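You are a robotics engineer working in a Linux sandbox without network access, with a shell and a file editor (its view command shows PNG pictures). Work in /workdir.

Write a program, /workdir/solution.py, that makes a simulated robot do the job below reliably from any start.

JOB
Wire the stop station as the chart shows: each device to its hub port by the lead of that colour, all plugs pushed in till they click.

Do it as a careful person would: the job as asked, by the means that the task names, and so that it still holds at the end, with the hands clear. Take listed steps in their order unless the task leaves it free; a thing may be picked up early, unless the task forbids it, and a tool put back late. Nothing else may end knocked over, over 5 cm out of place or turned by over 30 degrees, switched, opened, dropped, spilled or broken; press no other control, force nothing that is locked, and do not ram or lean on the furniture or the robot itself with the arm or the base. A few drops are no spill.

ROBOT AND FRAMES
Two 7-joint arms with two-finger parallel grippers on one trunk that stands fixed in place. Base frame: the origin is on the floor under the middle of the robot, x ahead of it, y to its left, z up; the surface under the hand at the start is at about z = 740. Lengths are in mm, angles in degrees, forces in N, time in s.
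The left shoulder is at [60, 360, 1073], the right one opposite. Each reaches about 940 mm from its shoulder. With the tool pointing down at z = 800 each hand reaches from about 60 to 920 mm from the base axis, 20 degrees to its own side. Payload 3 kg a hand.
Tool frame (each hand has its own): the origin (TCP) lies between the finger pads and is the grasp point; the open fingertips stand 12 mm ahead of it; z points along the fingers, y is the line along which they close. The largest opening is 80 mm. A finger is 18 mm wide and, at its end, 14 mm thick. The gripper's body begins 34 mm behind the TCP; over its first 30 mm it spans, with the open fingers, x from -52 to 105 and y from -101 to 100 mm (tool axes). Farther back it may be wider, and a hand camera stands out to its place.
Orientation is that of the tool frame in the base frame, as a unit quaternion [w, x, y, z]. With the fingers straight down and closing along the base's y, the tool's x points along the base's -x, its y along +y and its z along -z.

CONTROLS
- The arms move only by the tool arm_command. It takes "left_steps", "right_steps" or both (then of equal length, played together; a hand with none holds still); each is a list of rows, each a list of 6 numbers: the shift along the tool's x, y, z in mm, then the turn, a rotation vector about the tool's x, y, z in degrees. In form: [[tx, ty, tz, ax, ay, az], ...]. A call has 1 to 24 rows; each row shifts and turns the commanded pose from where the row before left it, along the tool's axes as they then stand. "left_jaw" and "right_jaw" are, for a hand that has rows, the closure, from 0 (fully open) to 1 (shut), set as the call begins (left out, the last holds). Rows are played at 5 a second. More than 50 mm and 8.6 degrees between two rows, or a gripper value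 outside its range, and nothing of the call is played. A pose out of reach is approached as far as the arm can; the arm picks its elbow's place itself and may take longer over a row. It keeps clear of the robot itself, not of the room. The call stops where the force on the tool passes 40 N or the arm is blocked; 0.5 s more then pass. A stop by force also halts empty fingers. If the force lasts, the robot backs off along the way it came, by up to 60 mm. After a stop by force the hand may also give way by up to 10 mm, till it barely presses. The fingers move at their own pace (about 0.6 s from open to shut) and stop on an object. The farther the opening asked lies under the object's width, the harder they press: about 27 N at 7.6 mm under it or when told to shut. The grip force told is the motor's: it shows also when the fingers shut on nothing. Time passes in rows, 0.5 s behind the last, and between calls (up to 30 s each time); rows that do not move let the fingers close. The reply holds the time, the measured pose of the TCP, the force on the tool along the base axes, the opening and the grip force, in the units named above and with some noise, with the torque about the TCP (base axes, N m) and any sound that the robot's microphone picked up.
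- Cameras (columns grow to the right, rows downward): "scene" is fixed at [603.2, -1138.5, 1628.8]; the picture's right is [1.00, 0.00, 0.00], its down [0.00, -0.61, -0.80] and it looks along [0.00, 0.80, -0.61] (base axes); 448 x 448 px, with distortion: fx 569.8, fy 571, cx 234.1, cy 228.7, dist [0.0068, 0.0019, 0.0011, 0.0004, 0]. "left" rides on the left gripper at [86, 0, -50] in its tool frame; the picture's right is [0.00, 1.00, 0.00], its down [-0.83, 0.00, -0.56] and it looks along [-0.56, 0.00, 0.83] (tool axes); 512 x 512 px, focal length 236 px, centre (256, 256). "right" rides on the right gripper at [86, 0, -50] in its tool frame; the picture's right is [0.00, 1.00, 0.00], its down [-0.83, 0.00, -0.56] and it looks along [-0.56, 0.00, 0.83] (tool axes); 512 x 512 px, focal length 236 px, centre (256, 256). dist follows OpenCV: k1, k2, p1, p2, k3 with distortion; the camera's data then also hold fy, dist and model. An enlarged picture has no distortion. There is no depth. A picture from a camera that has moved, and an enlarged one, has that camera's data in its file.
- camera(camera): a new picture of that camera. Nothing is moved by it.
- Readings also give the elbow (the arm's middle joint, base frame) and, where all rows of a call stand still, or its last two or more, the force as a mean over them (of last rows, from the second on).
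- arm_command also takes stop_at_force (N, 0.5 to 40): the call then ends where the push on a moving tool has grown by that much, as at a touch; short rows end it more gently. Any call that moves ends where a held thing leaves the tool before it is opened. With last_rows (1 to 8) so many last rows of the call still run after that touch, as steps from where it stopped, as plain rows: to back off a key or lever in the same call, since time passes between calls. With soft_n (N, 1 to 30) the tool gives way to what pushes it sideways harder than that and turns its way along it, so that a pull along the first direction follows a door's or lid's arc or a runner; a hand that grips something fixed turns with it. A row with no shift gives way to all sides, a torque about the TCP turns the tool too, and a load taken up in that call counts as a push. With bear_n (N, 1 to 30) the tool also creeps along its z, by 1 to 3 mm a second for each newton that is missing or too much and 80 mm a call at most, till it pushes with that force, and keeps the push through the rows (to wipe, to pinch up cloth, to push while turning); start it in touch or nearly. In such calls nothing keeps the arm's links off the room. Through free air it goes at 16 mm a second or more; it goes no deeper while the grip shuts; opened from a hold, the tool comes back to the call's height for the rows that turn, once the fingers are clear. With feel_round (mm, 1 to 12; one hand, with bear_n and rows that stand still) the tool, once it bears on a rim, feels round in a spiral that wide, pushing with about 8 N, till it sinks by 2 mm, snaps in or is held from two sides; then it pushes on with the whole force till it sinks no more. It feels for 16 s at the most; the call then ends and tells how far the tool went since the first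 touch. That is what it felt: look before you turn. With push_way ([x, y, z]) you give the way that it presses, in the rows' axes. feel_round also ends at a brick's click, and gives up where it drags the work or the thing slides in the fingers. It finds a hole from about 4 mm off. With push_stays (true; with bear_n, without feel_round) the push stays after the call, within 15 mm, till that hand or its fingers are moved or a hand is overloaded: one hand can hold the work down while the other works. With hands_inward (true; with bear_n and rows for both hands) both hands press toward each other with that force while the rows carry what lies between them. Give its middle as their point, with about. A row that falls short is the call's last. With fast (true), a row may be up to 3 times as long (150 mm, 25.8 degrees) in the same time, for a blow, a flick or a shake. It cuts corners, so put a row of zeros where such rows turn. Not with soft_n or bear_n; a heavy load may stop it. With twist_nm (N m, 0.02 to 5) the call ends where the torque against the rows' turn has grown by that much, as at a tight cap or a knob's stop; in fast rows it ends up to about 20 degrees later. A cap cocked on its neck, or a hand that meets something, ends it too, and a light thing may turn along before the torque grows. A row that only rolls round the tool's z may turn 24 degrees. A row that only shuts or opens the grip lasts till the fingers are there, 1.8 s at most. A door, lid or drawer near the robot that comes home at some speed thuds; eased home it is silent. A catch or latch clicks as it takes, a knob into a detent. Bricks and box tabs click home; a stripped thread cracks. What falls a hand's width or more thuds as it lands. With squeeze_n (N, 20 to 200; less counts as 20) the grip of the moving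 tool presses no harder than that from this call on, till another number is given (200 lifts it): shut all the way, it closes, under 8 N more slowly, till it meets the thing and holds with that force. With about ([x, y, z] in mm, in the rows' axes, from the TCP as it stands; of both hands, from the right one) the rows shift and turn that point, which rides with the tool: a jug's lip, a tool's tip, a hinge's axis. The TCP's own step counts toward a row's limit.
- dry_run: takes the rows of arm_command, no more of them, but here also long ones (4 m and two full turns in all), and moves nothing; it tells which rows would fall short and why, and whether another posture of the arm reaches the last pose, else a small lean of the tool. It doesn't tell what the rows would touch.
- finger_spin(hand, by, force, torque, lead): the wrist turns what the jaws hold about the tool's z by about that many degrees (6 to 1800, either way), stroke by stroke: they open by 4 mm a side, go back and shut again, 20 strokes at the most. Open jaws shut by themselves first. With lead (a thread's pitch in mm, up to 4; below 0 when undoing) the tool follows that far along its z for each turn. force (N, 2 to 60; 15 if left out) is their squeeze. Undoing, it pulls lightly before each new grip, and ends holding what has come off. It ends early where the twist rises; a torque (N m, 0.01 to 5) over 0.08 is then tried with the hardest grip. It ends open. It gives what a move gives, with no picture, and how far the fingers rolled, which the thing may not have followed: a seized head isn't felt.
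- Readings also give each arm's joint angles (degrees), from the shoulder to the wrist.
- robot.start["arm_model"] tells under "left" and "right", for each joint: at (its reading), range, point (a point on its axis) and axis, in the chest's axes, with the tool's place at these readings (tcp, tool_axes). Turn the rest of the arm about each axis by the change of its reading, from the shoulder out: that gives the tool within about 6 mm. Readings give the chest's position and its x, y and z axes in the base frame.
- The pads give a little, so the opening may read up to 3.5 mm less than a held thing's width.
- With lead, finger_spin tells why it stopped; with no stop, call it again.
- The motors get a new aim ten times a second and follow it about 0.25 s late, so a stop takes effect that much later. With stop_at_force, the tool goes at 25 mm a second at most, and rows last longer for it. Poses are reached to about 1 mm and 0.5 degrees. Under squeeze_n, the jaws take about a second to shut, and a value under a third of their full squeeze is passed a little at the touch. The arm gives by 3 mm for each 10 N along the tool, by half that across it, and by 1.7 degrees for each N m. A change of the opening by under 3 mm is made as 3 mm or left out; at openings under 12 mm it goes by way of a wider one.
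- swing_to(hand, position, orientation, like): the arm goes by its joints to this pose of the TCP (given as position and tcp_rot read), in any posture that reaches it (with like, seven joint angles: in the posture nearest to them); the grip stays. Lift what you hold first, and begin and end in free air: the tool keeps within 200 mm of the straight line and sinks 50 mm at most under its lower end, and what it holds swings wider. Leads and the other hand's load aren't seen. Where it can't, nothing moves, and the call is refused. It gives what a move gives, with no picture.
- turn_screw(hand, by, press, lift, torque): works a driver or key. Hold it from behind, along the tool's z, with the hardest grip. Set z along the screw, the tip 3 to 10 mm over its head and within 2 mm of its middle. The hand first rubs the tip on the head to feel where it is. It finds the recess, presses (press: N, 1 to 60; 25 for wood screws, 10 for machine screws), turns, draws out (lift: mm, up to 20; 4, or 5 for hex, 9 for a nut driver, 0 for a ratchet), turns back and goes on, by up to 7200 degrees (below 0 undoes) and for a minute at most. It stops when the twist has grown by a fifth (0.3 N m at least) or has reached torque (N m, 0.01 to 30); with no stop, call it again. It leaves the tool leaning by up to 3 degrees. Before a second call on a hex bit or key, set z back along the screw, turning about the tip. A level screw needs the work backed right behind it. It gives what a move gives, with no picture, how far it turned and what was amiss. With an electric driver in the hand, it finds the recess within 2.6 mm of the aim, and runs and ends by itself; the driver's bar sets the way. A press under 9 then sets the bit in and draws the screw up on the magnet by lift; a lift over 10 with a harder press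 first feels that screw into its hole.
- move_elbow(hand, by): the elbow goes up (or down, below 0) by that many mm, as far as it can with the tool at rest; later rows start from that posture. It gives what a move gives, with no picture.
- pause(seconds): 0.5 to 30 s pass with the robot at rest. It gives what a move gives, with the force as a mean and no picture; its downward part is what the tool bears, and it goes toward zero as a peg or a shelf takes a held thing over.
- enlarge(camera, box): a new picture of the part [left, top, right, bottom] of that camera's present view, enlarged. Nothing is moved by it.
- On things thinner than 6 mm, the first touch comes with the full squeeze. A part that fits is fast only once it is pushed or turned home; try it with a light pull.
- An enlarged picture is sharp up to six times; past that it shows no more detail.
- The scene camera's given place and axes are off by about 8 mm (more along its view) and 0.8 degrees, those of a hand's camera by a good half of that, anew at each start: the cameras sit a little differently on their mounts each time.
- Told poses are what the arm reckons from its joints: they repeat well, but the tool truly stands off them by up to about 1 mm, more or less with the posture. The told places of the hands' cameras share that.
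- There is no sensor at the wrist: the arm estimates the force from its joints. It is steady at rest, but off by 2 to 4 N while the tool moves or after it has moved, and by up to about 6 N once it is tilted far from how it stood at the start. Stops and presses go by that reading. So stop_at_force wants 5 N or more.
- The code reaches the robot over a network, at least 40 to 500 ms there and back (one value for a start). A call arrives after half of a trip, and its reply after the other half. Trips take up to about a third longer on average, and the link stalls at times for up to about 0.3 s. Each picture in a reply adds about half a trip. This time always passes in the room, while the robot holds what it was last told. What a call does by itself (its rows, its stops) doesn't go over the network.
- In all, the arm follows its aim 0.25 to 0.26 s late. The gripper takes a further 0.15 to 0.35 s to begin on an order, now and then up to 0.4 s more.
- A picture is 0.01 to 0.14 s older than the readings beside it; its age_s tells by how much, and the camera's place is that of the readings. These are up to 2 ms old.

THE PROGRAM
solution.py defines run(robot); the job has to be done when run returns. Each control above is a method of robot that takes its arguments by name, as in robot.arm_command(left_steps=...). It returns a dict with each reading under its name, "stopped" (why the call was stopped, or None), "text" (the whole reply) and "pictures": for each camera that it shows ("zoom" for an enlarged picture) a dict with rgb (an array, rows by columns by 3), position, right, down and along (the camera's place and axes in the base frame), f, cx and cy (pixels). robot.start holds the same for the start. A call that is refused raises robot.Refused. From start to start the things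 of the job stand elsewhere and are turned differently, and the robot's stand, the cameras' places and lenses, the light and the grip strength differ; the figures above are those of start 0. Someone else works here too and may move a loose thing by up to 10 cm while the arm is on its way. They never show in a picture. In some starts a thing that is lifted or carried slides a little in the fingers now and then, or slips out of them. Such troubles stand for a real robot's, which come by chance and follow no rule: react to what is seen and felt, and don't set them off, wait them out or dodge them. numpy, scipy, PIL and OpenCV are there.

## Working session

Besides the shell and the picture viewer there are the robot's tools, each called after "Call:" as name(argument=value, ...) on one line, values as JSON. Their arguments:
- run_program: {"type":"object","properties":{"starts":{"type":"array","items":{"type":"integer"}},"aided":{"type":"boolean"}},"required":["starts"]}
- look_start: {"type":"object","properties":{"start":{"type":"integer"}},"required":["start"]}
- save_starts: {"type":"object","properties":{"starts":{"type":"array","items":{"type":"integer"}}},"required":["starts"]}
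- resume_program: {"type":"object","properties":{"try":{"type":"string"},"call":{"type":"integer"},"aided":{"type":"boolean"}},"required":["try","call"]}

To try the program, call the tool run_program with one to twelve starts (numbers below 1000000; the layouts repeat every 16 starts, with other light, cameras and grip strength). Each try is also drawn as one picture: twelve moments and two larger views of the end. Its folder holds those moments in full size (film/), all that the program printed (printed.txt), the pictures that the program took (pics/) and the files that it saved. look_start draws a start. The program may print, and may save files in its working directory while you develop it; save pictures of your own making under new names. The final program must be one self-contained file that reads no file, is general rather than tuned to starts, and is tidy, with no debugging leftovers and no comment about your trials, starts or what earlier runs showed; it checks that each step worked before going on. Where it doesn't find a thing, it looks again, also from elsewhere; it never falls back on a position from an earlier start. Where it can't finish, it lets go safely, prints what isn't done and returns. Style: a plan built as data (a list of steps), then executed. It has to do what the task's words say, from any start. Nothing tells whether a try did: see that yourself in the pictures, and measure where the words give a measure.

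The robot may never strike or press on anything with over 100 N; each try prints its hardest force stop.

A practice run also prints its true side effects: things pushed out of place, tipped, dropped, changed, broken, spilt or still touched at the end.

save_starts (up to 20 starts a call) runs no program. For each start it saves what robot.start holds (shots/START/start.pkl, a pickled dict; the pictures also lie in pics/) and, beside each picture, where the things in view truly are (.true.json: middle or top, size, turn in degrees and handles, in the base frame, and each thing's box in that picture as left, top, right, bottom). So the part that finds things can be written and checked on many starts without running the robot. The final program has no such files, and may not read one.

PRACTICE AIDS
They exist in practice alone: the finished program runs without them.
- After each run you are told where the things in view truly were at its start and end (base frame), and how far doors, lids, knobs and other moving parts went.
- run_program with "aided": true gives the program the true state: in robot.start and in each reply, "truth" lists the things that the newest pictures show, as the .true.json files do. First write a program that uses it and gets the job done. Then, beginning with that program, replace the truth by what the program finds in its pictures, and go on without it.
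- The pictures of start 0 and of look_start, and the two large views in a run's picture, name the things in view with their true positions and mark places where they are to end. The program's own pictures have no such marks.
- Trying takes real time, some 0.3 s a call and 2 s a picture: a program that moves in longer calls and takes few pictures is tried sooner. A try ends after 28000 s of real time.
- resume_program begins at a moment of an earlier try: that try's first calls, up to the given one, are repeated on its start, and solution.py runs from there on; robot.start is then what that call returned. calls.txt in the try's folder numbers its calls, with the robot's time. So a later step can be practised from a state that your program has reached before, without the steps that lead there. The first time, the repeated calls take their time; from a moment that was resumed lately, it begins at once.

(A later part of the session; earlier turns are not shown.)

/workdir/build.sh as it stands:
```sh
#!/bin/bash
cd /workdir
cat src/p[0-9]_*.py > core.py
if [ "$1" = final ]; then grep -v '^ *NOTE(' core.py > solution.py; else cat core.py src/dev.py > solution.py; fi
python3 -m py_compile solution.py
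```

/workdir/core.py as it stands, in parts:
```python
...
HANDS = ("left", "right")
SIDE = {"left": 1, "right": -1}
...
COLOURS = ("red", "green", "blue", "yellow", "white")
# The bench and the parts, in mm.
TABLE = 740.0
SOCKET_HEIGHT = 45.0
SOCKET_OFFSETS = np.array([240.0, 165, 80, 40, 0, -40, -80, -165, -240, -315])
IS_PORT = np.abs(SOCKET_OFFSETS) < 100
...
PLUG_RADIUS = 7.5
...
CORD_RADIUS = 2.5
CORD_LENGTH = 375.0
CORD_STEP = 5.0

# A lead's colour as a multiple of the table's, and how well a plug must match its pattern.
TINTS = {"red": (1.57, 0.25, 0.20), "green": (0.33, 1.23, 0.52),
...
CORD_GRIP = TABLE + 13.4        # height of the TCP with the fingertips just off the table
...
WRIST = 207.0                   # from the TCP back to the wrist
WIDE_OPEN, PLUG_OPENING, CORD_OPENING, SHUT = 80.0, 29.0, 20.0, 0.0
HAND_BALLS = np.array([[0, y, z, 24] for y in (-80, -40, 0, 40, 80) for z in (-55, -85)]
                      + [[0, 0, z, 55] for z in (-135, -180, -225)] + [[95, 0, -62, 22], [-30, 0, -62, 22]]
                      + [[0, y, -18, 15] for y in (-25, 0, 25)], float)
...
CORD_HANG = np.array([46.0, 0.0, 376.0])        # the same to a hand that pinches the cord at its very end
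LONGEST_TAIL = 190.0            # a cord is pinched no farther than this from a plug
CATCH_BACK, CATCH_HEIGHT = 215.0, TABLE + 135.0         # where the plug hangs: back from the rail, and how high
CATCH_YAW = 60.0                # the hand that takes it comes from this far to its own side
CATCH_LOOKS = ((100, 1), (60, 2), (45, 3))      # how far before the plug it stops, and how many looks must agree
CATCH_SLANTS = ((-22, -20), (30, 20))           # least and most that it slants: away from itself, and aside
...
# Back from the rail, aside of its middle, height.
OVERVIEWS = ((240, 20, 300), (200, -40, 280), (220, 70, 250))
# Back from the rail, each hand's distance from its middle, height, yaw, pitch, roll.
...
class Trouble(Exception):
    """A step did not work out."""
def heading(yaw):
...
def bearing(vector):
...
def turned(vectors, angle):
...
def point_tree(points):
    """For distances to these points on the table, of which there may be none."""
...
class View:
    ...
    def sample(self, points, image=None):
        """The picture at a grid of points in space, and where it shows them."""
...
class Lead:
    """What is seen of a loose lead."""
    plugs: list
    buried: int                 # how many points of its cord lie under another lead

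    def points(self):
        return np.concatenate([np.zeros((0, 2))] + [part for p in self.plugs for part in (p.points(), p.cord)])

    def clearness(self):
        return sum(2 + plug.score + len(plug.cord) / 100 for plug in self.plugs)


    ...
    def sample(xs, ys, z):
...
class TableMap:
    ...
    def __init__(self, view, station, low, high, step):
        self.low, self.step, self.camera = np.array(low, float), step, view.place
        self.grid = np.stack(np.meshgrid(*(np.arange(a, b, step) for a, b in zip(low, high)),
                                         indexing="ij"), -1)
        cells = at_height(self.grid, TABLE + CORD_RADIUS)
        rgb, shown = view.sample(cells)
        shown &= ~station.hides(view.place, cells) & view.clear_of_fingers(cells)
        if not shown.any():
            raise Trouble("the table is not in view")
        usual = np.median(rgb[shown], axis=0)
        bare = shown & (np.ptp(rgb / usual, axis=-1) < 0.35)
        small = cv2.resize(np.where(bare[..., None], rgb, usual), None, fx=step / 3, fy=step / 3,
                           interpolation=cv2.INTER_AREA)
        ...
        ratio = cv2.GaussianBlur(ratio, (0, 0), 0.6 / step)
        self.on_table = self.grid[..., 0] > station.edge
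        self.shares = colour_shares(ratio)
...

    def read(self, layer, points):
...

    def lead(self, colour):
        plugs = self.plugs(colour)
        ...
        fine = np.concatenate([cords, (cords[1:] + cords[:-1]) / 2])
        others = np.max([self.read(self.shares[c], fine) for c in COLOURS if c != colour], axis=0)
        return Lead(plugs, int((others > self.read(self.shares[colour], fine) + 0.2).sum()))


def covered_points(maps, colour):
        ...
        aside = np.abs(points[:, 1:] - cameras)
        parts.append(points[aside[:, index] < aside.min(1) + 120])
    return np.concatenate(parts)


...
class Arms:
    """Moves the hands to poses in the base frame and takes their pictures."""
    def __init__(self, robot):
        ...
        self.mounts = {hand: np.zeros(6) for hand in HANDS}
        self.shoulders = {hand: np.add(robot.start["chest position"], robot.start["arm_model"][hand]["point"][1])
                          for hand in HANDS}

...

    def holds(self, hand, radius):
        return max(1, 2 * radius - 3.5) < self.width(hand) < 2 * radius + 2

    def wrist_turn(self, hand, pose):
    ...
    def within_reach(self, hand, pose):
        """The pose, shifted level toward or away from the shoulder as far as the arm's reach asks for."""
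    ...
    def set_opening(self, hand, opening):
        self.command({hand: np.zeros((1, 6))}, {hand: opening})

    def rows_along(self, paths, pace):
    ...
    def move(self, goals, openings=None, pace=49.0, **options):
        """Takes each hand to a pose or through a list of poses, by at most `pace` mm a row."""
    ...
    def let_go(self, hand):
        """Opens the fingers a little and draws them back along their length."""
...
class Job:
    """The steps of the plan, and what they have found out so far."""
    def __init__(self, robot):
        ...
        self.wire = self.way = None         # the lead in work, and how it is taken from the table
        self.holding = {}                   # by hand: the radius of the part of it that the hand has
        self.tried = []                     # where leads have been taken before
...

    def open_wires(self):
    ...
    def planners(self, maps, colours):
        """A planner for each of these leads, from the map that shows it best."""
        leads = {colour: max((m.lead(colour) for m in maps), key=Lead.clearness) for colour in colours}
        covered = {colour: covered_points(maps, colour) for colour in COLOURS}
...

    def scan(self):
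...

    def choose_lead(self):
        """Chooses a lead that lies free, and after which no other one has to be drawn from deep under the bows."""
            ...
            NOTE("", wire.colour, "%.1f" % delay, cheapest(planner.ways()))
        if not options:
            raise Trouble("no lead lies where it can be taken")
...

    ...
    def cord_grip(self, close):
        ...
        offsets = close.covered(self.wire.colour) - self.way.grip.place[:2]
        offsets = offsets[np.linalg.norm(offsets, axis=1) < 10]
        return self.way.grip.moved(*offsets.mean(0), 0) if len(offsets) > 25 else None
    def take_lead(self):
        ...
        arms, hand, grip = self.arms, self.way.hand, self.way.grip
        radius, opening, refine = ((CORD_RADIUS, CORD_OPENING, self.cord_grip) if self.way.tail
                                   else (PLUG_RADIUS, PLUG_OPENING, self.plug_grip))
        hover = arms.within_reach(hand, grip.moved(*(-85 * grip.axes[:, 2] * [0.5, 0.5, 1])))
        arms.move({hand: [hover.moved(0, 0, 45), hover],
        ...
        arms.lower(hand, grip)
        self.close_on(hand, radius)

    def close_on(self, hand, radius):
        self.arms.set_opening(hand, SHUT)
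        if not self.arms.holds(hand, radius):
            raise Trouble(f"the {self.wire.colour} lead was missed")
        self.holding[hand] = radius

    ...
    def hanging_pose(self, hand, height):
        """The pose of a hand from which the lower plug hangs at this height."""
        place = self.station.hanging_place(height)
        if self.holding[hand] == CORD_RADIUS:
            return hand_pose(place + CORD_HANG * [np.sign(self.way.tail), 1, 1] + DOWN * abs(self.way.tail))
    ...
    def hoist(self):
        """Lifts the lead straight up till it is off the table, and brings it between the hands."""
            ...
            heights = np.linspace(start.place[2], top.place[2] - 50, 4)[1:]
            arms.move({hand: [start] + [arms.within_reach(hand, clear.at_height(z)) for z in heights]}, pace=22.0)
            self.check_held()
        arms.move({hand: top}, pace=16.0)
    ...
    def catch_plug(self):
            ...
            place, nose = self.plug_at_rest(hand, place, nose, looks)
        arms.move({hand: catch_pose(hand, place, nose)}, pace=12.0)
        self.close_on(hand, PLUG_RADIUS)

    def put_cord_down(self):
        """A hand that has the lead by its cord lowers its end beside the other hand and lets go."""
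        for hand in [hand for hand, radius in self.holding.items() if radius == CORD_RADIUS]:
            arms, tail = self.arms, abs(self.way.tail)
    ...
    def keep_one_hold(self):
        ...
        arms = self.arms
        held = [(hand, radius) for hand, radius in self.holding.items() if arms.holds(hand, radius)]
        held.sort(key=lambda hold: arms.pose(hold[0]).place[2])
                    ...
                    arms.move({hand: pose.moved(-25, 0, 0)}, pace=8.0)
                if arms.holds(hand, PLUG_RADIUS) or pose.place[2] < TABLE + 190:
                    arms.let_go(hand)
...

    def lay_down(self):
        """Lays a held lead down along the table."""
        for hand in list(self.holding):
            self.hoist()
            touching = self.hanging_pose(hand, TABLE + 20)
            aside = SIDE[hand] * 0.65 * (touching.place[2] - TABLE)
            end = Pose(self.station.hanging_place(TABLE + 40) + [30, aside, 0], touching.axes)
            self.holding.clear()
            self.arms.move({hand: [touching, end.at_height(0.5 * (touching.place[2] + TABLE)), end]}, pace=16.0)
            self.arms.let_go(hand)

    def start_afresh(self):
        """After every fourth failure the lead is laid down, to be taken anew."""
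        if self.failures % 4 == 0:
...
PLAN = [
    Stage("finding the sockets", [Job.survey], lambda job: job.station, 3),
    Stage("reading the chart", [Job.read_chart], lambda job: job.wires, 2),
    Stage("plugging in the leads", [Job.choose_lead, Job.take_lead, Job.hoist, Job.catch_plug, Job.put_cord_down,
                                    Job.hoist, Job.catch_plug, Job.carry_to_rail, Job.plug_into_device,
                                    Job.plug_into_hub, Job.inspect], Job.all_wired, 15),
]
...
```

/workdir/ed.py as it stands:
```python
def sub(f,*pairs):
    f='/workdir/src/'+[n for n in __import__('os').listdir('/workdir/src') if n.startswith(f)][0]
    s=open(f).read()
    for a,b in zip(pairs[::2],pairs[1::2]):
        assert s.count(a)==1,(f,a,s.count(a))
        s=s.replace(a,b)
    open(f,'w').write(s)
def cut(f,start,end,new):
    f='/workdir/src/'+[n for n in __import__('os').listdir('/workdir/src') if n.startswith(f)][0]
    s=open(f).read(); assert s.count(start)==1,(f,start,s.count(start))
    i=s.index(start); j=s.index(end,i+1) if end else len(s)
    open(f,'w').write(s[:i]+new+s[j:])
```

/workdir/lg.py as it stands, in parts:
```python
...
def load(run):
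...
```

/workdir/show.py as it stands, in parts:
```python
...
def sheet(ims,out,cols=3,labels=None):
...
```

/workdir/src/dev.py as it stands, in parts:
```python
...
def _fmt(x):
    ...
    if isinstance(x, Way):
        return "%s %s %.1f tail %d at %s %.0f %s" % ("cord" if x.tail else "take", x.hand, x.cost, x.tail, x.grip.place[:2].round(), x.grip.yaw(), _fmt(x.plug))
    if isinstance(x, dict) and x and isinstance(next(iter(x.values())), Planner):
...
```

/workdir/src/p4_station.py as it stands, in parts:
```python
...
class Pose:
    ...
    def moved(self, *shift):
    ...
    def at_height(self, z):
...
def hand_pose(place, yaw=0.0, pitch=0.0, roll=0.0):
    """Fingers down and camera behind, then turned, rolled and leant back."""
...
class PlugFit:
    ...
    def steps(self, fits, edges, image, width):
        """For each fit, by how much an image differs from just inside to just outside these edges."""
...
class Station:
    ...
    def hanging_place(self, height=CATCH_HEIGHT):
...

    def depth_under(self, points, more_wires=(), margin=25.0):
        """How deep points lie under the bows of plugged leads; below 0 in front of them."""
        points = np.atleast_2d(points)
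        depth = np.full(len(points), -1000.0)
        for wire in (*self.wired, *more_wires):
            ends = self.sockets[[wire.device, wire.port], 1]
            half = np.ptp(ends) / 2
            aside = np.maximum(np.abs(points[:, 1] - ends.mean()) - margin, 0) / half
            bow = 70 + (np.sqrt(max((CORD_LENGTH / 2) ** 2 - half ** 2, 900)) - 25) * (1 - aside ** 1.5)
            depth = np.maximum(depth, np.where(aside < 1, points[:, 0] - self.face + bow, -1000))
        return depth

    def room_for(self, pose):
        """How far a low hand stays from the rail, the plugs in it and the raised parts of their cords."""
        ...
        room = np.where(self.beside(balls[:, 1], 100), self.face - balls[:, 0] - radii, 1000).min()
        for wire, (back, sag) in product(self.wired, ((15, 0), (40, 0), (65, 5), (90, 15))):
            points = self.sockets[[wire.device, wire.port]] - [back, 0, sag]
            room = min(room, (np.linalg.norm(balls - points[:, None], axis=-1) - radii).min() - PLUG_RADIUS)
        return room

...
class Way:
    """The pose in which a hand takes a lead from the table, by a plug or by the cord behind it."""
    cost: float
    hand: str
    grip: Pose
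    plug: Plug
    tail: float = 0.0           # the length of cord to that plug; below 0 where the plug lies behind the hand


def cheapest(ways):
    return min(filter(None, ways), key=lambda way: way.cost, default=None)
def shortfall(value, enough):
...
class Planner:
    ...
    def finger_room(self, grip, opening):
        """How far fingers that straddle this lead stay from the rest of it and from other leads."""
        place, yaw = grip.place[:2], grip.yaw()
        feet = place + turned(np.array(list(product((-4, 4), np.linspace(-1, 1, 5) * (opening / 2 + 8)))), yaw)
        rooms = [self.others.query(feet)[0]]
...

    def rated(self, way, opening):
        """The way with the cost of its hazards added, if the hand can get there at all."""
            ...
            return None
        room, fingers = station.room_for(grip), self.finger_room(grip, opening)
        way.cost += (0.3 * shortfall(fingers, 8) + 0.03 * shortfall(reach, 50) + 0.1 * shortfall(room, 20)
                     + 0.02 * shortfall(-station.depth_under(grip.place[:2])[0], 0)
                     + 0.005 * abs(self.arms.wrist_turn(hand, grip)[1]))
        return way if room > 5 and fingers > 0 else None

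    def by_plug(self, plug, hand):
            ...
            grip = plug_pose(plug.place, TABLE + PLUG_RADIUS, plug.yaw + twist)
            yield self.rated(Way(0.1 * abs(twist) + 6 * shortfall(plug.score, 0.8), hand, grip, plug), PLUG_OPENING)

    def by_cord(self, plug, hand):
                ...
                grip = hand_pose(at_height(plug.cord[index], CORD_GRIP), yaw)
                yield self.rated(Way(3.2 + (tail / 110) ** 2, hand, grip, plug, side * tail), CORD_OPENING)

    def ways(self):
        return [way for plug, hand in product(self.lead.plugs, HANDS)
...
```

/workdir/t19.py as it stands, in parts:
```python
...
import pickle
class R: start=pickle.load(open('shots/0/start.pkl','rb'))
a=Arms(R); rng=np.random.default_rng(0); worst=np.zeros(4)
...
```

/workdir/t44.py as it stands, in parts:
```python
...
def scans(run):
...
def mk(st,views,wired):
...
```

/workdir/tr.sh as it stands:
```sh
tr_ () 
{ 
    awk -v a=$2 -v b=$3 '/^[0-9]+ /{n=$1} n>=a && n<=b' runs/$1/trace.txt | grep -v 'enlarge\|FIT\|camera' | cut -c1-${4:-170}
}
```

```bash
cd /workdir && python3 - <<'E'
from ed import *
sub('p0','''TABLE = 740.0
''','''TABLE = 740.0
TABLE_HALF = 640.0              # leads are looked for this far to either side
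''','''WIDE_OPEN, PLUG_OPENING, CORD_OPENING, SHUT = 80.0, 29.0, 20.0, 0.0
''','''WIDE_OPEN, PLUG_OPENING, CORD_OPENING, SHUT = 80.0, 29.0, 20.0, 0.0
ON_PLUG, ON_CORD, ON_ANYTHING = (11.5, 17.0), (1.5, 7.0), (1.5, 24.0)   # least and most that shut fingers read
''','''LONGEST_TAIL = 190.0            # a cord is pinched no farther than this from a plug
''','''LONGEST_TAIL = 190.0            # a cord is pinched no farther than this from a plug
UNKNOWN_TAIL = 110.0            # what is reckoned with where no plug is seen
LAYING_SIDE = 290.0             # a lead is laid down from this far aside on, clear of the bows
''')
sub('p3','self.on_table = self.grid[..., 0] > station.edge','self.on_table = (self.grid[..., 0] > station.edge) & (np.abs(self.grid[..., 1]) < TABLE_HALF)',
'how many points of its cord lie under another lead','how many points of its cord lie under another loose lead',
'def lead(self, colour):','def lead(self, colour, loose):',
'others = np.max([self.read(self.shares[c], fine) for c in COLOURS if c != colour], axis=0)','tops = np.max([self.read(self.shares[c], fine) for c in loose], axis=0)',
'int((others > self.read','int((tops > self.read')
sub('p4','''    def depth_under(self, points, more_wires=(), margin=25.0):
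        """How deep points lie under the bows of plugged leads; below 0 in front of them."""
        points = np.atleast_2d(points)
        depth = np.full(len(points), -1000.0)
        for wire in (*self.wired, *more_wires):
            ends = self.sockets[[wire.device, wire.port], 1]
            half = np.ptp(ends) / 2
            aside = np.maximum(np.abs(points[:, 1] - ends.mean()) - margin, 0) / half
            bow = 70 + (np.sqrt(max((CORD_LENGTH / 2) ** 2 - half ** 2, 900)) - 25) * (1 - aside ** 1.5)
            depth = np.maximum(depth, np.where(aside < 1, points[:, 0] - self.face + bow, -1000))
        return depth
''','''    def depth_under(self, points, wire):
        """How deep points lie under the bow of a lead that is plugged in; below 0 in front of it."""
        ends = self.sockets[[wire.device, wire.port], 1]
        half = np.ptp(ends) / 2
        aside = np.maximum(np.abs(points[..., 1] - ends.mean()) - 25, 0) / half
        bow = 70 + (np.sqrt(max((CORD_LENGTH / 2) ** 2 - half ** 2, 900)) - 25) * (1 - aside ** 1.5)
        return np.where(aside < 1, points[..., 0] - self.face + bow, -1000)
''','''    grip: Pose
    plug: Plug
    tail: float = 0.0           # the length of cord to that plug; below 0 where the plug lies behind the hand
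''','''    grip: Pose
    opening: float
    widths: tuple
    plug: Plug = None
    tail: float = 0.0           # the length of cord to that plug; below 0 where the plug lies behind the hand
''','"""The pose in which a hand takes a lead from the table, by a plug or by the cord behind it."""','"""How a hand takes a lead from the table: by a plug, by the cord behind it, or by any part that shows."""',
'def rated(self, way, opening):','def rated(self, way):','self.finger_room(grip, opening)','self.finger_room(grip, way.opening)',
'''        way.cost += (0.3''','''        depth = max([0] + [station.depth_under(grip.place, wire) for wire in station.wired])
        way.cost += (0.3''','''                     + 0.02 * shortfall(-station.depth_under(grip.place[:2])[0], 0)
                     + 0.005''','''                     + 0.02 * depth + 0.005''',
'''            yield self.rated(Way(0.1 * abs(twist) + 6 * shortfall(plug.score, 0.8), hand, grip, plug), PLUG_OPENING)
''','''            cost = 0.1 * abs(twist) + 6 * shortfall(plug.score, 0.8)
            yield self.rated(Way(cost, hand, grip, PLUG_OPENING, ON_PLUG, plug))
''','Way(3.2 + (tail / 110) ** 2, hand, grip, plug, side * tail), CORD_OPENING)','Way(3.2 + (tail / 110) ** 2, hand, grip, CORD_OPENING, ON_CORD, plug, side * tail))',
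'np.linspace(-1, 1, 5) * (opening / 2 + 8)','np.linspace(-1, 1, 7) * (opening / 2 + 8)')
cut('p4','    def ways(self):',None,'''    def by_any_part(self):
        """Pinches of one strand, or of all that lie side by side, wherever the lead's colour shows."""
        for point, width in product(self.own[::20], (6, 30)):
            offsets = self.own - point
            near = offsets[np.linalg.norm(offsets, axis=1) < 10]
            yaw = bearing(np.linalg.svd(near - near.mean(0))[2][0])
            along, across = turned(offsets, -yaw).T
            span = across[(np.abs(along) < 10) & (np.abs(across) < width)]
            place = at_height(point + heading(yaw + 90) * (span.min() + span.max()) / 2, CORD_GRIP)
            for hand, turn in product(HANDS, (0, 180)):
                grip = hand_pose(place, yaw + turn)
                yield self.rated(Way(7.5, hand, grip, np.ptp(span) + 12, ON_ANYTHING, tail=UNKNOWN_TAIL))

    def ways(self):
        ways = [way for plug, hand in product(self.lead.plugs, HANDS)
                for way in (*self.by_plug(plug, hand), *self.by_cord(plug, hand)) if way]
        hemmed_in = all(way.cost > 6 for way in ways)
        return ways + [way for way in self.by_any_part() if way] if hemmed_in else ways

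    def share_under(self, wire):
        """How much of this lead lies under that wire's bow, once it is in."""
        return np.clip(self.station.depth_under(self.own, wire) / 30, 0, 1).sum() / max(len(self.own), 1)
''')
sub('p5','''    def holds(self, hand, radius):
        return max(1, 2 * radius - 3.5) < self.width(hand) < 2 * radius + 2
''','''    def holds(self, hand, widths):
        return widths[0] < self.width(hand) < widths[1]
''')
sub('p6','# by hand: the radius of the part of it that the hand has','# by hand: ON_PLUG, ON_CORD or ON_ANYTHING',
'm.lead(colour) for m in maps','m.lead(colour, colours) for m in maps',
'''        radius, opening, refine = ((CORD_RADIUS, CORD_OPENING, self.cord_grip) if self.way.tail
                                   else (PLUG_RADIUS, PLUG_OPENING, self.plug_grip))
''','''        refine = self.cord_grip if self.way.tail else self.plug_grip
''','''{hand: opening})
        grip = refine''','''{hand: self.way.opening})
        grip = refine''','''        self.close_on(hand, radius)

    def close_on(self, hand, radius):''','''        self.close_on(hand, self.way.widths)

    def draw_out(self):
        """A lead that is held at an unknown place along it is laid down in the open, to be taken anew."""
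        if ON_ANYTHING in self.holding.values():
            self.lay_down()
            raise Trouble(f"the {self.wire.colour} lead lay hemmed in and had to be drawn out")

    def close_on(self, hand, widths):''','''        if not self.arms.holds(hand, radius):
            raise Trouble(f"the {self.wire.colour} lead was missed")
        self.holding[hand] = radius''','''        if not self.arms.holds(hand, widths):
            raise Trouble(f"the {self.wire.colour} lead was missed")
        self.holding[hand] = widths''','np.linalg.norm(offsets, axis=1) < 10]','np.linalg.norm(offsets, axis=1) < self.way.opening / 2]',
'if self.holding[hand] == CORD_RADIUS:','if self.holding[hand] != ON_PLUG:',
'''            arms.move({hand: [start] + [arms.within_reach(hand, clear.at_height(z)) for z in heights]}, pace=22.0)
''','''            widths = self.holding.pop(hand)     # a lead that snags on the way up is let go of
            arms.move({hand: [start] + [arms.within_reach(hand, clear.at_height(z)) for z in heights]},
                      pace=22.0, stop_at_force=20)
            self.holding[hand] = widths
''','''pace=12.0)
        self.close_on(hand, PLUG_RADIUS)''','''pace=12.0)
        self.close_on(hand, ON_PLUG)''','for hand, radius in self.holding.items() if radius == CORD_RADIUS]','for hand, widths in self.holding.items() if widths == ON_CORD]',
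'held = [(hand, radius) for hand, radius in self.holding.items() if arms.holds(hand, radius)]','held = [hold for hold in self.holding.items() if arms.holds(*hold)]',
'if arms.holds(hand, PLUG_RADIUS) or','if arms.holds(hand, ON_ANYTHING) or','''            self.close_on(hand, PLUG_RADIUS)
            self.wire.seats''','''            self.close_on(hand, ON_PLUG)
            self.wire.seats''',
'''[Job.choose_lead, Job.take_lead, Job.hoist, Job.catch_plug, Job.put_cord_down,
                                    Job.hoist, Job.catch_plug, Job.carry_to_rail, Job.plug_into_device,
                                    Job.plug_into_hub, Job.inspect]''','''[Job.choose_lead, Job.take_lead, Job.draw_out, Job.hoist, Job.catch_plug,
                                    Job.put_cord_down, Job.hoist, Job.catch_plug, Job.carry_to_rail,
                                    Job.plug_into_device, Job.plug_into_hub, Job.inspect]''')
cut('p6','    def choose_lead(self):','        if not options:','''    def covering(self, planners, first):
        """How deep the leads will lie under bows when their turns come, in the best order that begins so."""
        wires = self.open_wires()
        shares = {(under.colour, over.colour): planners[under.colour].share_under(over)
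                  for under, over in product(wires, self.wires)}
        return min(sum(sum(shares[wire.colour, over.colour] for over in (*self.station.wired, *order[:index])) ** 2
                       for index, wire in enumerate(order)) for order in permutations(wires) if order[0] is first)

    def choose_lead(self):
        """Chooses a lead that lies free, and after which no other one has to be drawn from under many bows."""
        if self.holding:
            return
        self.wire, options = None, []
        planners, tried = self.scan(), point_tree(self.tried)
        for wire in self.open_wires():
            planner = planners[wire.colour]
            delay = 3 * min(planner.lead.buried, 4) + 10 * self.covering(planners, wire)
            options += [(way.cost + delay + 2 * len(tried.query_ball_point(way.grip.place[:2], 20)), wire, way)
                        for way in planner.ways()]
            NOTE("", wire.colour, "%.1f" % delay, cheapest(o[2] for o in options if o[1] is wire))
''')
cut('p6','    def lay_down(self):','    def start_afresh','''    def lay_down(self):
        """Lays a held lead down along the table, on the hand's side of the plugged ones."""
        for hand in list(self.holding):
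            self.hoist()
            top, touching = (self.hanging_pose(hand, height).moved(0, SIDE[hand] * LAYING_SIDE, 0)
                             for height in (CATCH_HEIGHT, TABLE + 20))
            aside = SIDE[hand] * (LAYING_SIDE + 0.65 * (touching.place[2] - TABLE))
            end = Pose(self.station.hanging_place(TABLE + 40) + [30, aside, 0], touching.axes)
            self.holding.clear()
            self.arms.move({hand: [top, touching, end.at_height(0.5 * (touching.place[2] + TABLE)), end]}, pace=16.0)
            self.arms.let_go(hand)

''')
sub('dev','''x.grip.yaw(), _fmt(x.plug))''','''x.grip.yaw(), _fmt(x.plug) if x.plug else "BLIND open %.0f" % x.opening)''')
E
./build.sh; cat > t46.py <<'E'
exec(open('t44.py').read().split("if __name__")[0])
import time
def NOTE(*a):
    if len(a)==4 and a[1]!='WAY': out.append('%s %s+%s'%(a[1][0],a[2],'%.1f%s'%(a[3].cost,'B' if not a[3].plug else 'c' if a[3].tail else '') if a[3] else None))
for run in sys.argv[2:]:
    for n,st,views,wired in scans(run):
        if len(wired) not in eval(sys.argv[1]): continue
        job=mk(st,views,wired); t=time.time(); out=[]
        try: job.choose_lead()
        except Trouble: print(run,n,'NONE'); continue
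        w=job.way
        print(run,int(run[4:])%16,n,''.join(c[0] for c in wired),'->',job.wire.colour,w.hand[0],w.tail,w.grip.place[:2].round(),round(w.grip.yaw()),round(w.opening),'|',' '.join(out),'%.1fs'%(time.time()-t),flush=True)
E
python3 t46.py 'range(5)' 038.80 038.82 034.66 2>&1 | tail -60
```

```text
038.80 0 29  -> yellow r 30.0 [ 663. -248.] 5 20 | y 2.5+3.3c g 15.6+0.0 r 13.4+1.3 b 8.0+0.0 w 8.6+0.4 2.9s
038.80 0 83 b -> yellow r 70.0 [ 623. -254.] 8 20 | y 10.7+3.7c g 25.2+0.0 r 21.2+1.3 w 11.2+4.2c 2.0s
038.80 0 141 br -> white l 110.0 [580. 139.] -26 20 | y 29.5+3.8c g 46.6+0.0 w 20.4+4.2c 1.6s
038.80 0 198 brg -> white l 110.0 [593. 104.] -4 20 | y 67.7+3.7c w 36.8+7.2c 1.5s
038.80 270 NONE
038.80 276 NONE
038.80 281 NONE
038.80 0 294 brgy -> white l 110.0 [615. 131.] -28 18 | w 63.1+12.3B 0.6s
038.80 299 NONE
038.80 305 NONE
038.80 316 NONE
038.80 321 NONE
038.80 0 326 brgy -> white l 110.0 [801. 527.] 87 17 | w 59.5+8.5B 0.8s
038.80 0 339 brgy -> white l 110.0 [614. 132.] -31 17 | w 63.8+12.3B 0.7s
038.80 344 NONE
038.80 0 350 brgy -> white l 110.0 [801. 534.] 87 16 | w 59.8+8.6B 1.0s
038.80 361 NONE
038.80 366 NONE
038.80 0 371 brgy -> white l 110.0 [799. 522.] 81 20 | w 57.4+8.4B 1.0s
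038.82 2 29  -> yellow l 0.0 [630.  15.] -14 29 | y 6.9+0.1 g 7.8+0.1 r 21.2+1.3 b 21.4+0.0 w 14.1+1.1 3.3s
038.82 2 79 g -> yellow l 0.0 [630.  15.] -14 29 | y 10.6+0.8 r 24.7+1.4 b 22.0+3.3c w 17.8+4.1c 3.0s
038.82 2 130 gy -> blue r 30.0 [606.  59.] 35 20 | r 13.8+1.3 b 8.4+3.3c w 21.1+5.6c 2.1s
038.82 2 184 gyr -> blue r 40.0 [561.  95.] 34 20 | b 15.0+3.4c w 14.7+6.7c 1.6s
038.82 2 257 gyrb -> white l 110.0 [602. 278.] 29 20 | w 5.8+6.6c 1.1s
034.66 2 29  -> green l 0.0 [573. 426.] -11 29 | y 10.1+0.1 g 8.1+0.1 r 21.1+1.2 b 21.6+0.0 w 14.0+1.2 3.2s
034.66 2 98 y -> blue r 0.0 [644.  78.] 31 29 | g 6.5+0.1 r 9.5+3.7c b 5.8+0.0 w 18.9+5.6c 2.4s
034.66 2 169 yb -> green l 0.0 [572. 426.] -11 29 | g 5.7+0.1 r 5.7+4.2c w 20.7+5.6c 1.7s
034.66 2 234 ybr -> green l 0.0 [572. 426.] -11 29 | g 4.8+0.1 w 4.8+6.8c 1.4s
034.66 2 302 ybrg -> white l 100.0 [610. 299.] 28 20 | w 5.1+6.7c 1.0s
034.66 2 316 ybrg -> white l -160.0 [541. 317.] -129 20 | w 4.8+7.3c 0.9s
034.66 2 329 ybrg -> white l 150.0 [549. 324.] 35 20 | w 5.2+7.2c 1.0s
034.66 2 335 ybrg -> white l -160.0 [542. 316.] -128 20 | w 5.2+7.7c 1.0s
034.66 2 340 ybrg -> white l -160.0 [542. 317.] -127 20 | w 5.1+7.3c 0.9s
034.66 2 345 ybrg -> white l -150.0 [549. 325.] -142 20 | w 5.4+7.2c 0.9s
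034.66 2 351 ybrg -> white l -160.0 [542. 316.] -127 20 | w 5.3+7.5c 1.0s
034.66 2 356 ybrg -> white l -160.0 [543. 316.] -126 20 | w 5.2+7.6c 0.9s
034.66 2 361 ybrg -> white l -160.0 [543. 316.] -123 20 | w 5.2+7.0c 0.9s
034.66 2 367 ybrg -> white l 150.0 [549. 324.] 37 20 | w 5.4+7.7c 0.9s
```

```bash
cd /workdir && cat > t52.py <<'E'
exec(open('t44.py').read().split("if __name__")[0])
from show import sheet
ims=[];labs=[]
for a in sys.argv[1:]:
  run,ns=a.split(':'); ns=eval(ns+',')
  for n,st,views,wired in scans(run):
    if n not in ns: continue
    job=mk(st,views,wired); P=job.scan(); c='white' if 'white' in P else list(P)[0]; p=P[c]
    cen=np.median(p.own,axis=0); lo=cen-[130,130]; s=0.4
    g=np.stack(np.meshgrid(*(lo[i]+np.arange(640)*s for i in (0,1)),indexing='ij'),-1)
    v=min(views,key=lambda v:abs(v.place[1]-cen[1]))
    im=v.sample(at_height(g,742.5))[0].astype(np.uint8).copy()
    px=lambda q:tuple(((np.asarray(q)[:2]-lo)/s)[::-1].round().astype(int))
    for q in p.others.data[:-1]: cv2.circle(im,px(q),1,(0,0,0),-1)
    for q in p.own: cv2.circle(im,px(q),1,(255,0,255),-1)
    p.rated0=p.rated; allw=[]
    def rated(way):
        r=p.rated0(way); way.f=p.finger_room(way.grip,way.opening); way.r=job.station.room_for(way.grip); allw.append((way,r)); return r
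    p.rated=rated; list(p.by_any_part())
    ws=[w for w,r in allw if w.r>5]
    ws.sort(key=lambda w:-w.f)
    for w in ws[:24:4]:
        print(n,w.hand,w.grip.place[:2],round(w.grip.yaw()),round(w.opening),'fingers %.1f room %.1f'%(w.f,w.r))
        for sd in (1,-1):
            pts=w.grip.place[:2]+turned(np.array([[-9,w.opening/2],[9,w.opening/2],[9,w.opening/2+14],[-9,w.opening/2+14]])*[1,sd],w.grip.yaw())
            cv2.polylines(im,[np.array([px(q) for q in pts])],True,(0,255,255),1)
    ims.append(im[::-1,::-1]); labs.append('%s %d'%(run,n))
sheet(ims,'v/s.png',3,labs)
E
python3 t52.py 038.80:270,281,326 034.66:302,316 038.82:257
```

```text
270 left [610.01 134.64] -31 17 fingers -0.6 room 7.2
270 left [610.01 134.64] -31 17 fingers -0.6 room 7.2
270 left [558.62 137.95] 56 21 fingers -5.2 room 20.4
270 left [599.29 140.25] -24 16 fingers -5.3 room 15.5
270 left [599.29 140.25] -24 16 fingers -5.3 room 15.5
270 left [570.95 106.54] -24 17 fingers -5.4 room 36.1
281 left [608.33 135.45] -30 17 fingers -0.5 room 7.9
281 left [622.27 117.65] -5 44 fingers -3.3 room 10.0
281 left [615.15 105.64] -1 18 fingers -5.3 room 17.5
281 right [594.38 126.43] -28 46 fingers -5.3 room 13.3
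281 left [556.04 128.1 ] 93 20 fingers -5.4 room 14.5
281 left [556.04 128.1 ] 93 20 fingers -5.4 room 14.5
326 left [801.51 534.72] 86 16 fingers 246.1 room 150.5
326 left [801.51 534.72] 86 16 fingers 246.1 room 150.5
326 left [800.76 527.46] 87 17 fingers 238.4 room 144.2
326 left [800.76 527.46] 87 17 fingers 238.4 room 144.2
326 left [609.92 134.55] -30 17 fingers 1.0 room 7.4
326 left [625.17 115.9 ] -8 41 fingers -1.4 room 7.0
302 left [605.   296.63] 26 18 fingers 8.7 room 10.7
302 left [605.   296.63] 26 18 fingers 8.7 room 10.7
302 left [612.47 299.62] 20 19 fingers 8.4 room 10.6
302 left [612.47 299.62] 20 19 fingers 8.4 room 10.6
302 left [609.11 298.5 ] 23 18 fingers 8.3 room 10.6
302 right [609.03 298.68] 23 18 fingers 8.3 room 10.6
316 left [538.99 309.86] 73 19 fingers 5.1 room 24.6
316 left [538.99 309.86] 73 19 fingers 5.1 room 24.6
316 left [538.28 305.32] 85 18 fingers 4.9 room 21.3
316 left [538.28 305.32] 85 18 fingers 4.9 room 21.3
316 left [542.46 317.28] 52 18 fingers 4.7 room 37.9
316 left [542.8  317.01] 52 19 fingers 4.0 room 37.8
257 left [605.59 281.52] 30 18 fingers 12.0 room 8.3
257 left [605.59 281.52] 30 18 fingers 12.0 room 8.3
257 left [610.39 284.3 ] 28 18 fingers 11.5 room 7.8
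257 left [610.39 284.3 ] 28 18 fingers 11.5 room 7.8
257 left [613.36 285.84] 27 18 fingers 10.6 room 7.4
257 left [613.36 285.84] 27 18 fingers 10.6 room 7.4
```

View /workdir/v/s.png

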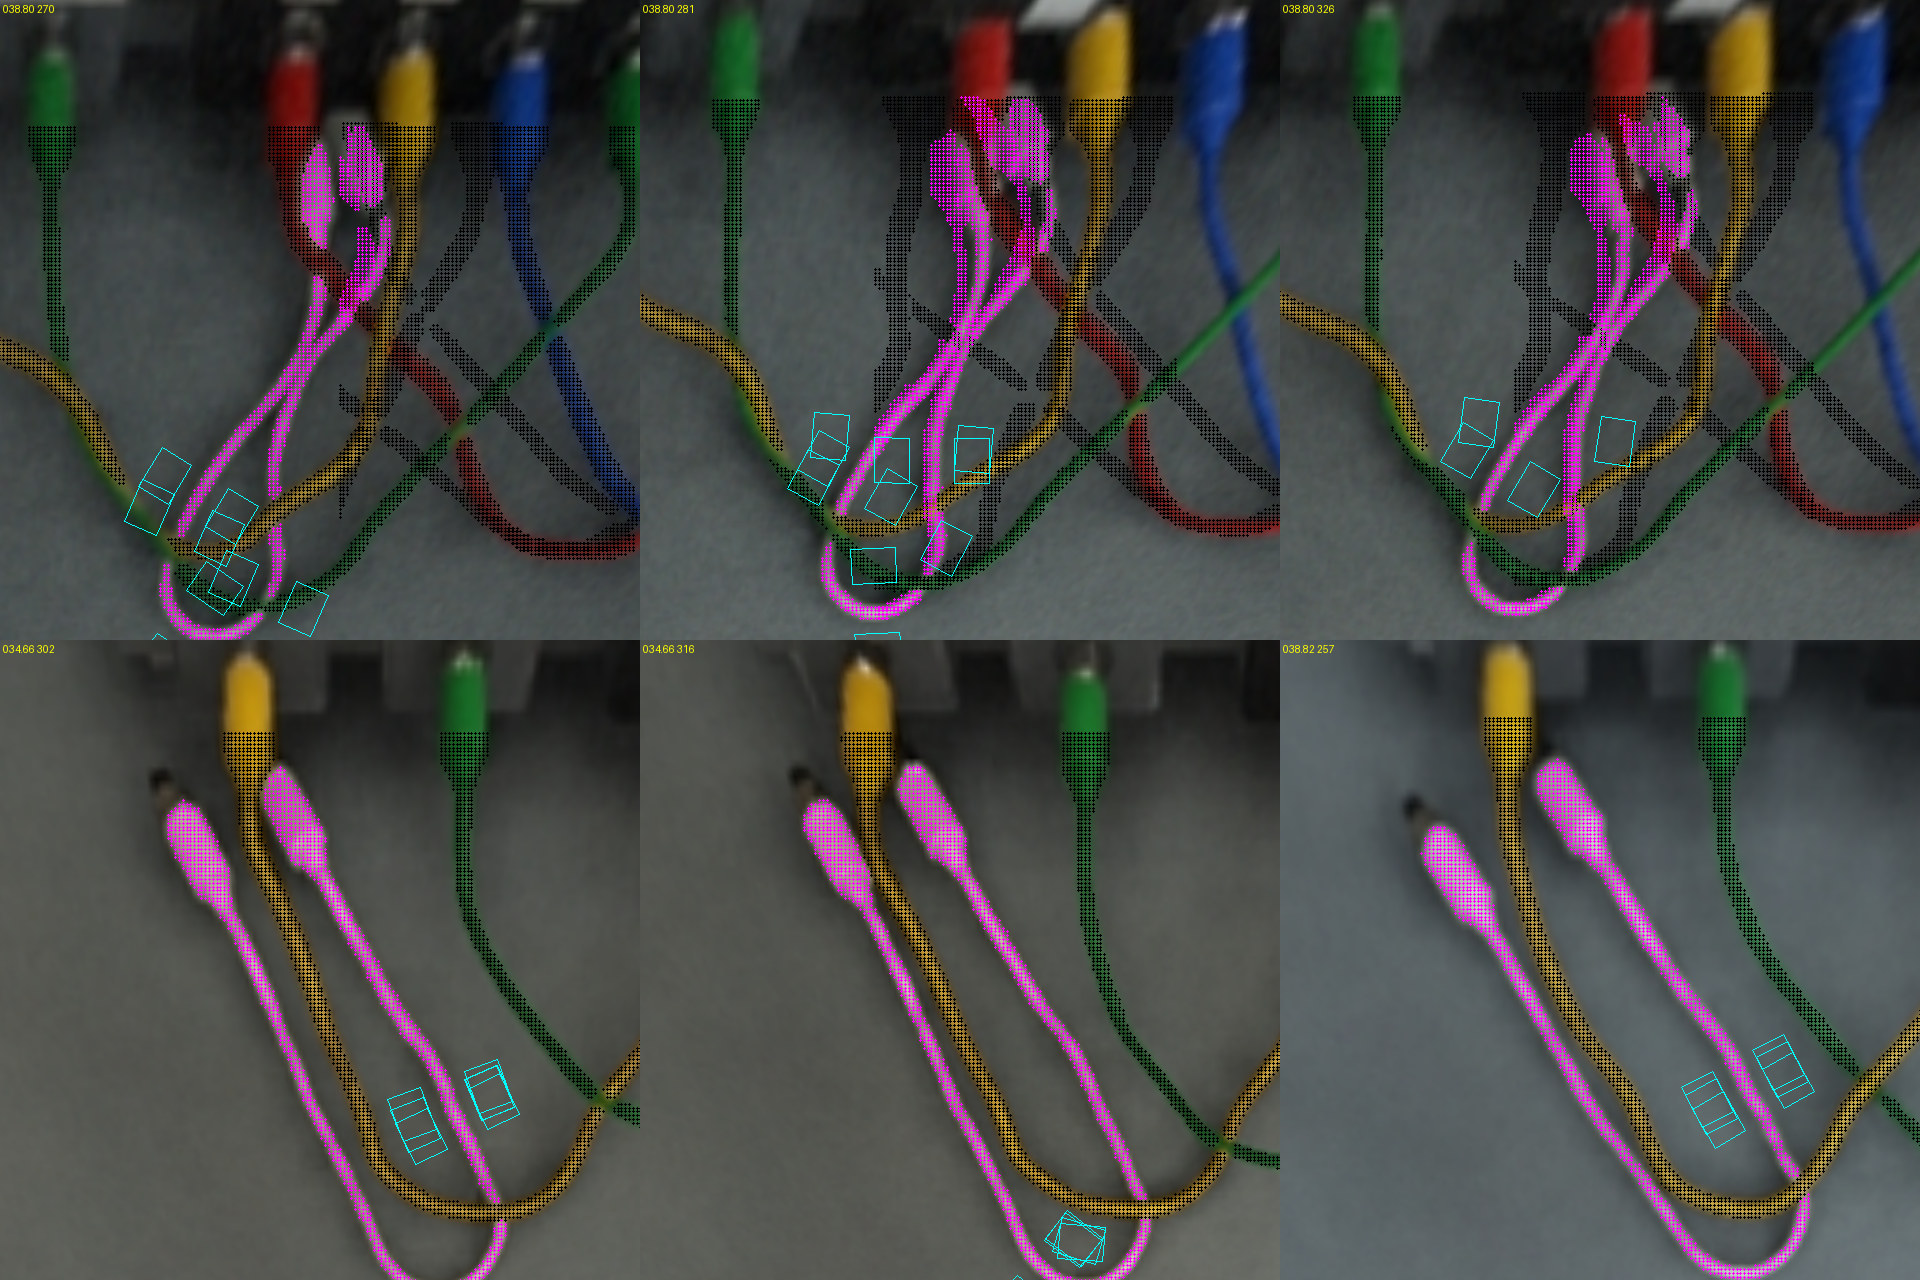

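```bash
cd /workdir && python3 - <<'E'
from ed import *
sub('p3','aside.min(1) + 120','aside.min(1) + 50')
sub('p0','OVERVIEWS = ((240, 20, 300), (200, -40, 280), (220, 70, 250))','OVERVIEWS = ((240, 20, 300), (200, -80, 280), (220, 110, 270))')
sub('p4','''        for wire, (back, sag) in product(self.wired, ((15, 0), (40, 0), (65, 5), (90, 15))):
            points = self.sockets[[wire.device, wire.port]] - [back, 0, sag]
            room = min(room, (np.linalg.norm(balls - points[:, None], axis=-1) - radii).min() - PLUG_RADIUS)
''','''        for wire, (back, sag, radius) in product(self.wired, STANDING_OUT):
            points = self.sockets[[wire.device, wire.port]] - [back, 0, sag]
            room = min(room, (np.linalg.norm(balls - points[:, None], axis=-1) - radii).min() - radius)
''','''            near = offsets[np.linalg.norm(offsets, axis=1) < 10]
            yaw''','''            distances = np.linalg.norm(offsets, axis=1)
            if (distances < 40).sum() < 100:    # too little for a cord
                continue
            near = offsets[distances < 10]
            yaw''','self.own[::20]','self.own[::12]')
sub('p0','''CORD_STEP = 5.0
''','''CORD_STEP = 5.0
STANDING_OUT = ((15, 0, 7.5), (40, 0, 7.5), (65, 5, 2.5), (85, 15, 0))      # of a plugged lead: back, sag, radius
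''')
E
./build.sh; python3 t46.py '[4]' 038.80; python3 t52.py 038.80:270,276,281 >/dev/null
```

```text
038.80 0 270 brgy -> white l 110.0 [615. 132.] -32 17 | w 58.3+12.0B 0.8s
038.80 0 276 brgy -> white l 110.0 [617. 131.] -32 18 | w 56.8+12.5B 0.9s
038.80 0 281 brgy -> white l 110.0 [615. 132.] -31 17 | w 67.3+11.4B 0.9s
038.80 0 294 brgy -> white l 110.0 [613. 133.] -31 18 | w 58.7+12.0B 0.7s
038.80 0 299 brgy -> white l 110.0 [617. 131.] -32 18 | w 56.2+12.3B 0.8s
038.80 0 305 brgy -> white l 110.0 [611. 134.] -30 18 | w 68.1+11.4B 0.9s
038.80 0 316 brgy -> white l 110.0 [615. 133.] -31 17 | w 60.0+11.8B 0.7s
038.80 0 321 brgy -> white l 110.0 [619. 130.] -34 17 | w 57.8+12.5B 0.9s
038.80 0 326 brgy -> white l 110.0 [614. 132.] -32 17 | w 64.1+11.1B 0.9s
038.80 0 339 brgy -> white l 110.0 [613. 133.] -30 17 | w 59.7+11.9B 0.7s
038.80 344 NONE
038.80 0 350 brgy -> white l 110.0 [614. 133.] -31 17 | w 64.5+11.2B 0.9s
038.80 0 361 brgy -> white l 110.0 [615. 132.] -30 17 | w 59.3+12.0B 0.8s
038.80 0 366 brgy -> white l 110.0 [617. 131.] -32 18 | w 57.6+12.4B 0.9s
038.80 0 371 brgy -> white l 110.0 [612. 134.] -31 17 | w 59.1+11.3B 1.0s
```

View /workdir/v/s.png

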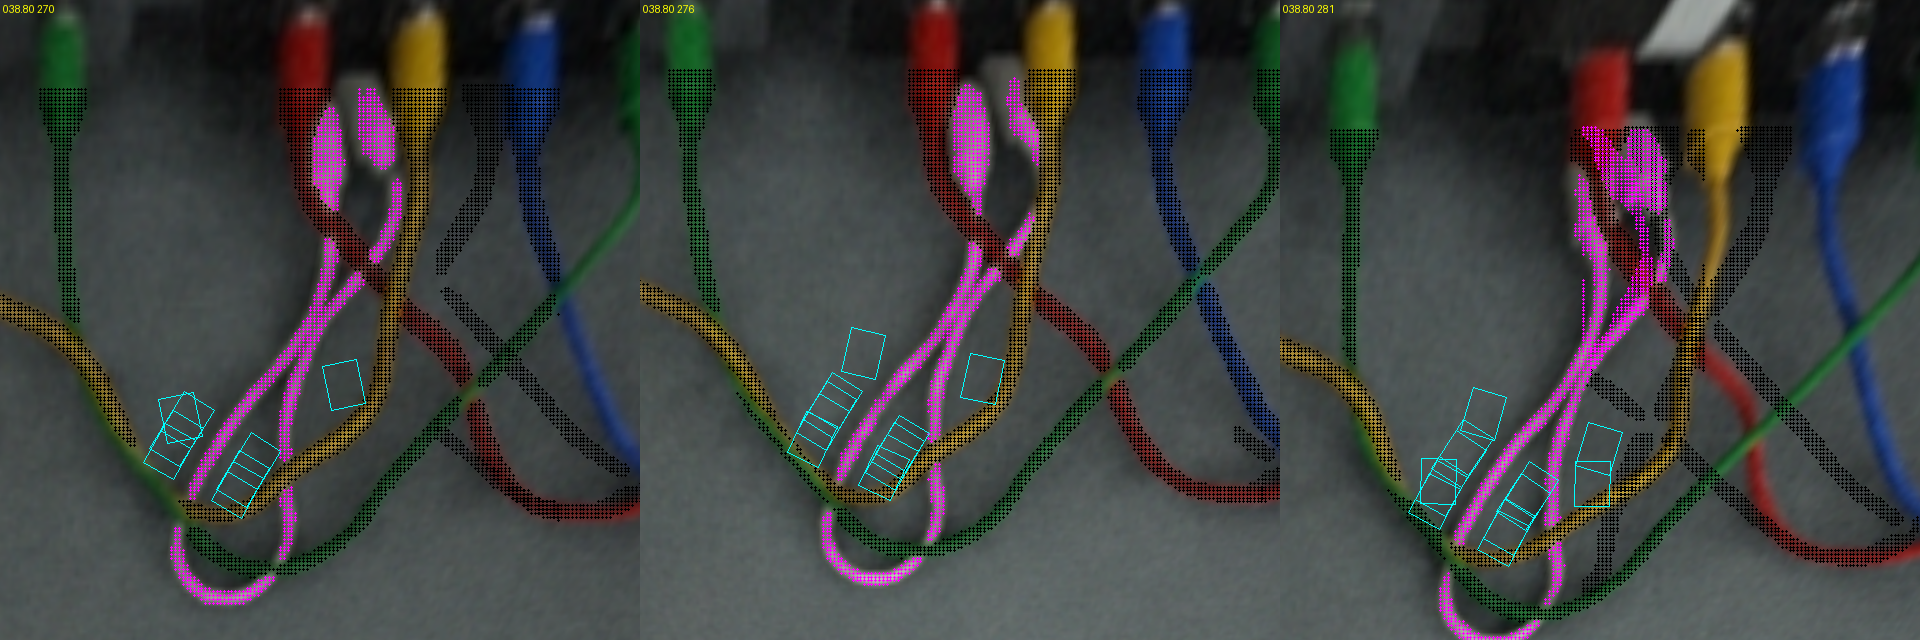

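```bash
cd /workdir && cat exp.sh; cat e30.py; cat e35.py; . ./tr.sh; tr_ 038_start80 262 271 | cut -c1-160; sed -n 262,272p runs/038_start80/calls.txt | cut -c1-140
```

```text
#!/bin/bash
cd /workdir; ./build.sh; cat core.py $1 src/dev.py > solution.py; python3 -m py_compile solution.py
def run(robot):
    arms = Arms.__new__(Arms); arms.robot, arms.state = robot, robot.start
    def low(tag):
        ps = [t for t in arms.state.get("truth") or [] if t["name"] == "blue plug"]
        t = min(ps, key=lambda t: t["centre"][2])
        print(tag, arms.state["t"], "hand z %.1f" % arms.pose("left").place[2], t["centre"], t["tilt"], t["yaw"])
    def rows(zs):
        arms.command({"left": np.outer(zs, [*arms.pose("left").axes[2], 0, 0, 0])})
    low("start")
    for i in range(4):
        rows(DABS); low("dab")
    for i in range(4):
        rows([0]); low("rest")
    for i in range(12):
        rows([2]); low("up")
    for i in range(4):
        rows([0]); low("rest")
_by_cord, _choose, _n = Planner.by_cord, Job.choose_lead, [0]
def by_cord(self, plug, hand):
    for way in _by_cord(self, plug, hand):
        if way and _n[0] <= 5:
            way.cost += -14 - (way.tail / 110) ** 2 + 0.1 * abs(way.tail - (190 if _n[0] % 2 else -190))
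        yield way
def choose_lead(self):
    _n[0] += not self.holding
    _choose(self)
Planner.by_cord = by_cord
PLAN[2].steps[0] = choose_lead
262 t 569.5 r [717.7, 75.0, 794.0] F [-2.2, -1.9, -1.8] w 13.7  held [ 9.9  0.1 -8.3] tilt 89 stopped in row 4 (right hand): it sank and bears again, or is held
  # [19.   0.5 -1. ]
263 t 570.8 r [717.7, 75.0, 794.0] F [-1.3, -1.0, -2.1] w 25.9   
264 t 572.2 r [698.8, 75.3, 861.2] F [-0.1, -1.5, -1.3] w 25.9   
  # inspect
265 t 573.8 r [698.8, 75.9, 891.6] F [0.7, 0.7, -1.9] w 25.9   
266 t 577.4 l [624.4, 147.7, 940.0] F [-0.2, -0.2, 0.1] w 79.6   
266 t 577.4 r [624.4, -151.6, 938.5] F [0.2, 0.8, -0.5] w 79.9   
  # choose_lead
269 t 579.9 l [504.1, 238.3, 1039.6] F [1.2, 0.8, 0.2] w 79.6   
269 t 579.9 r [503.9, -201.9, 1040.6] F [1.4, 0.4, -2.1] w 79.9   
262 569.5 s arm_command
263 570.8 s arm_command
264 572.2 s arm_command
265 573.8 s arm_command
266 577.4 s arm_command
267 577.7 s camera
268 577.9 s camera
269 579.9 s arm_command
270 580.0 s camera
271 580.2 s camera
272 582.4 s swing_to
```

```bash
cd /workdir && python3 - <<'E'
from ed import *
sub('p4','return way if room > 5 and fingers > 0 else None','return way if room > 5 and fingers > (0 if way.plug else -3.5) else None')
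import pickle,numpy as np
s=pickle.load(open('shots/0/start.pkl','rb'))
print({h:np.add(s['chest position'],s['arm_model'][h]['point'][1]) for h in('left','right')})
E
cat > e39.py <<'E'
def _init(self, robot):
    self.robot, self.state = robot, robot.start
    self.mounts = {hand: np.zeros(6) for hand in HANDS}
    self.shoulders = {h: np.array([60, 360 * SIDE[h], 1073.0]) for h in HANDS}
Arms.__init__ = _init
_read = Job.read_chart
def read_chart(self):
    _read(self)
    self.station.wired = [w for w in self.wires if w.colour != "white"]
PLAN[1].steps[0] = read_chart
E
./exp.sh e39.py; grep -n "class Wire" -A22 src/p2_chart.py
```

```text
{'left': array([  60. ,  360.1, 1073.1]), 'right': array([  60. , -359.9, 1073.1])}
6:class Wire:
7-    """A row of the chart, with the numbers of its sockets along the rail."""
8-    colour: str
9-    device: int
10-    port: int
11-    seats: dict = field(default_factory=dict, compare=False)        # by hand: the pose in which its plug clicked
12-
13-    def socket(self, hand):
14-        return (min if hand == "left" else max)(self.device, self.port)
15-
16-    def hand_at(self, socket):
17-        return "left" if socket == self.socket("left") else "right"
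18-
19-
20-def hue_of(colour):
21-    red, green, blue = np.moveaxis(np.asarray(colour), -1, 0)
22-    return np.degrees(np.arctan2(np.sqrt(3) * (green - blue), 2 * red - green - blue))
23-
24-
25-def find_bars(view, face):
26-    """The left and right ends of the chart's coloured bars, on an upright plane behind the rail."""
27-    grid = upright_grid(face + 220, np.arange(520, -520, -0.7), TABLE + np.arange(330, 0, -0.7))
28-    rgb, shown = view.sample(grid)
```

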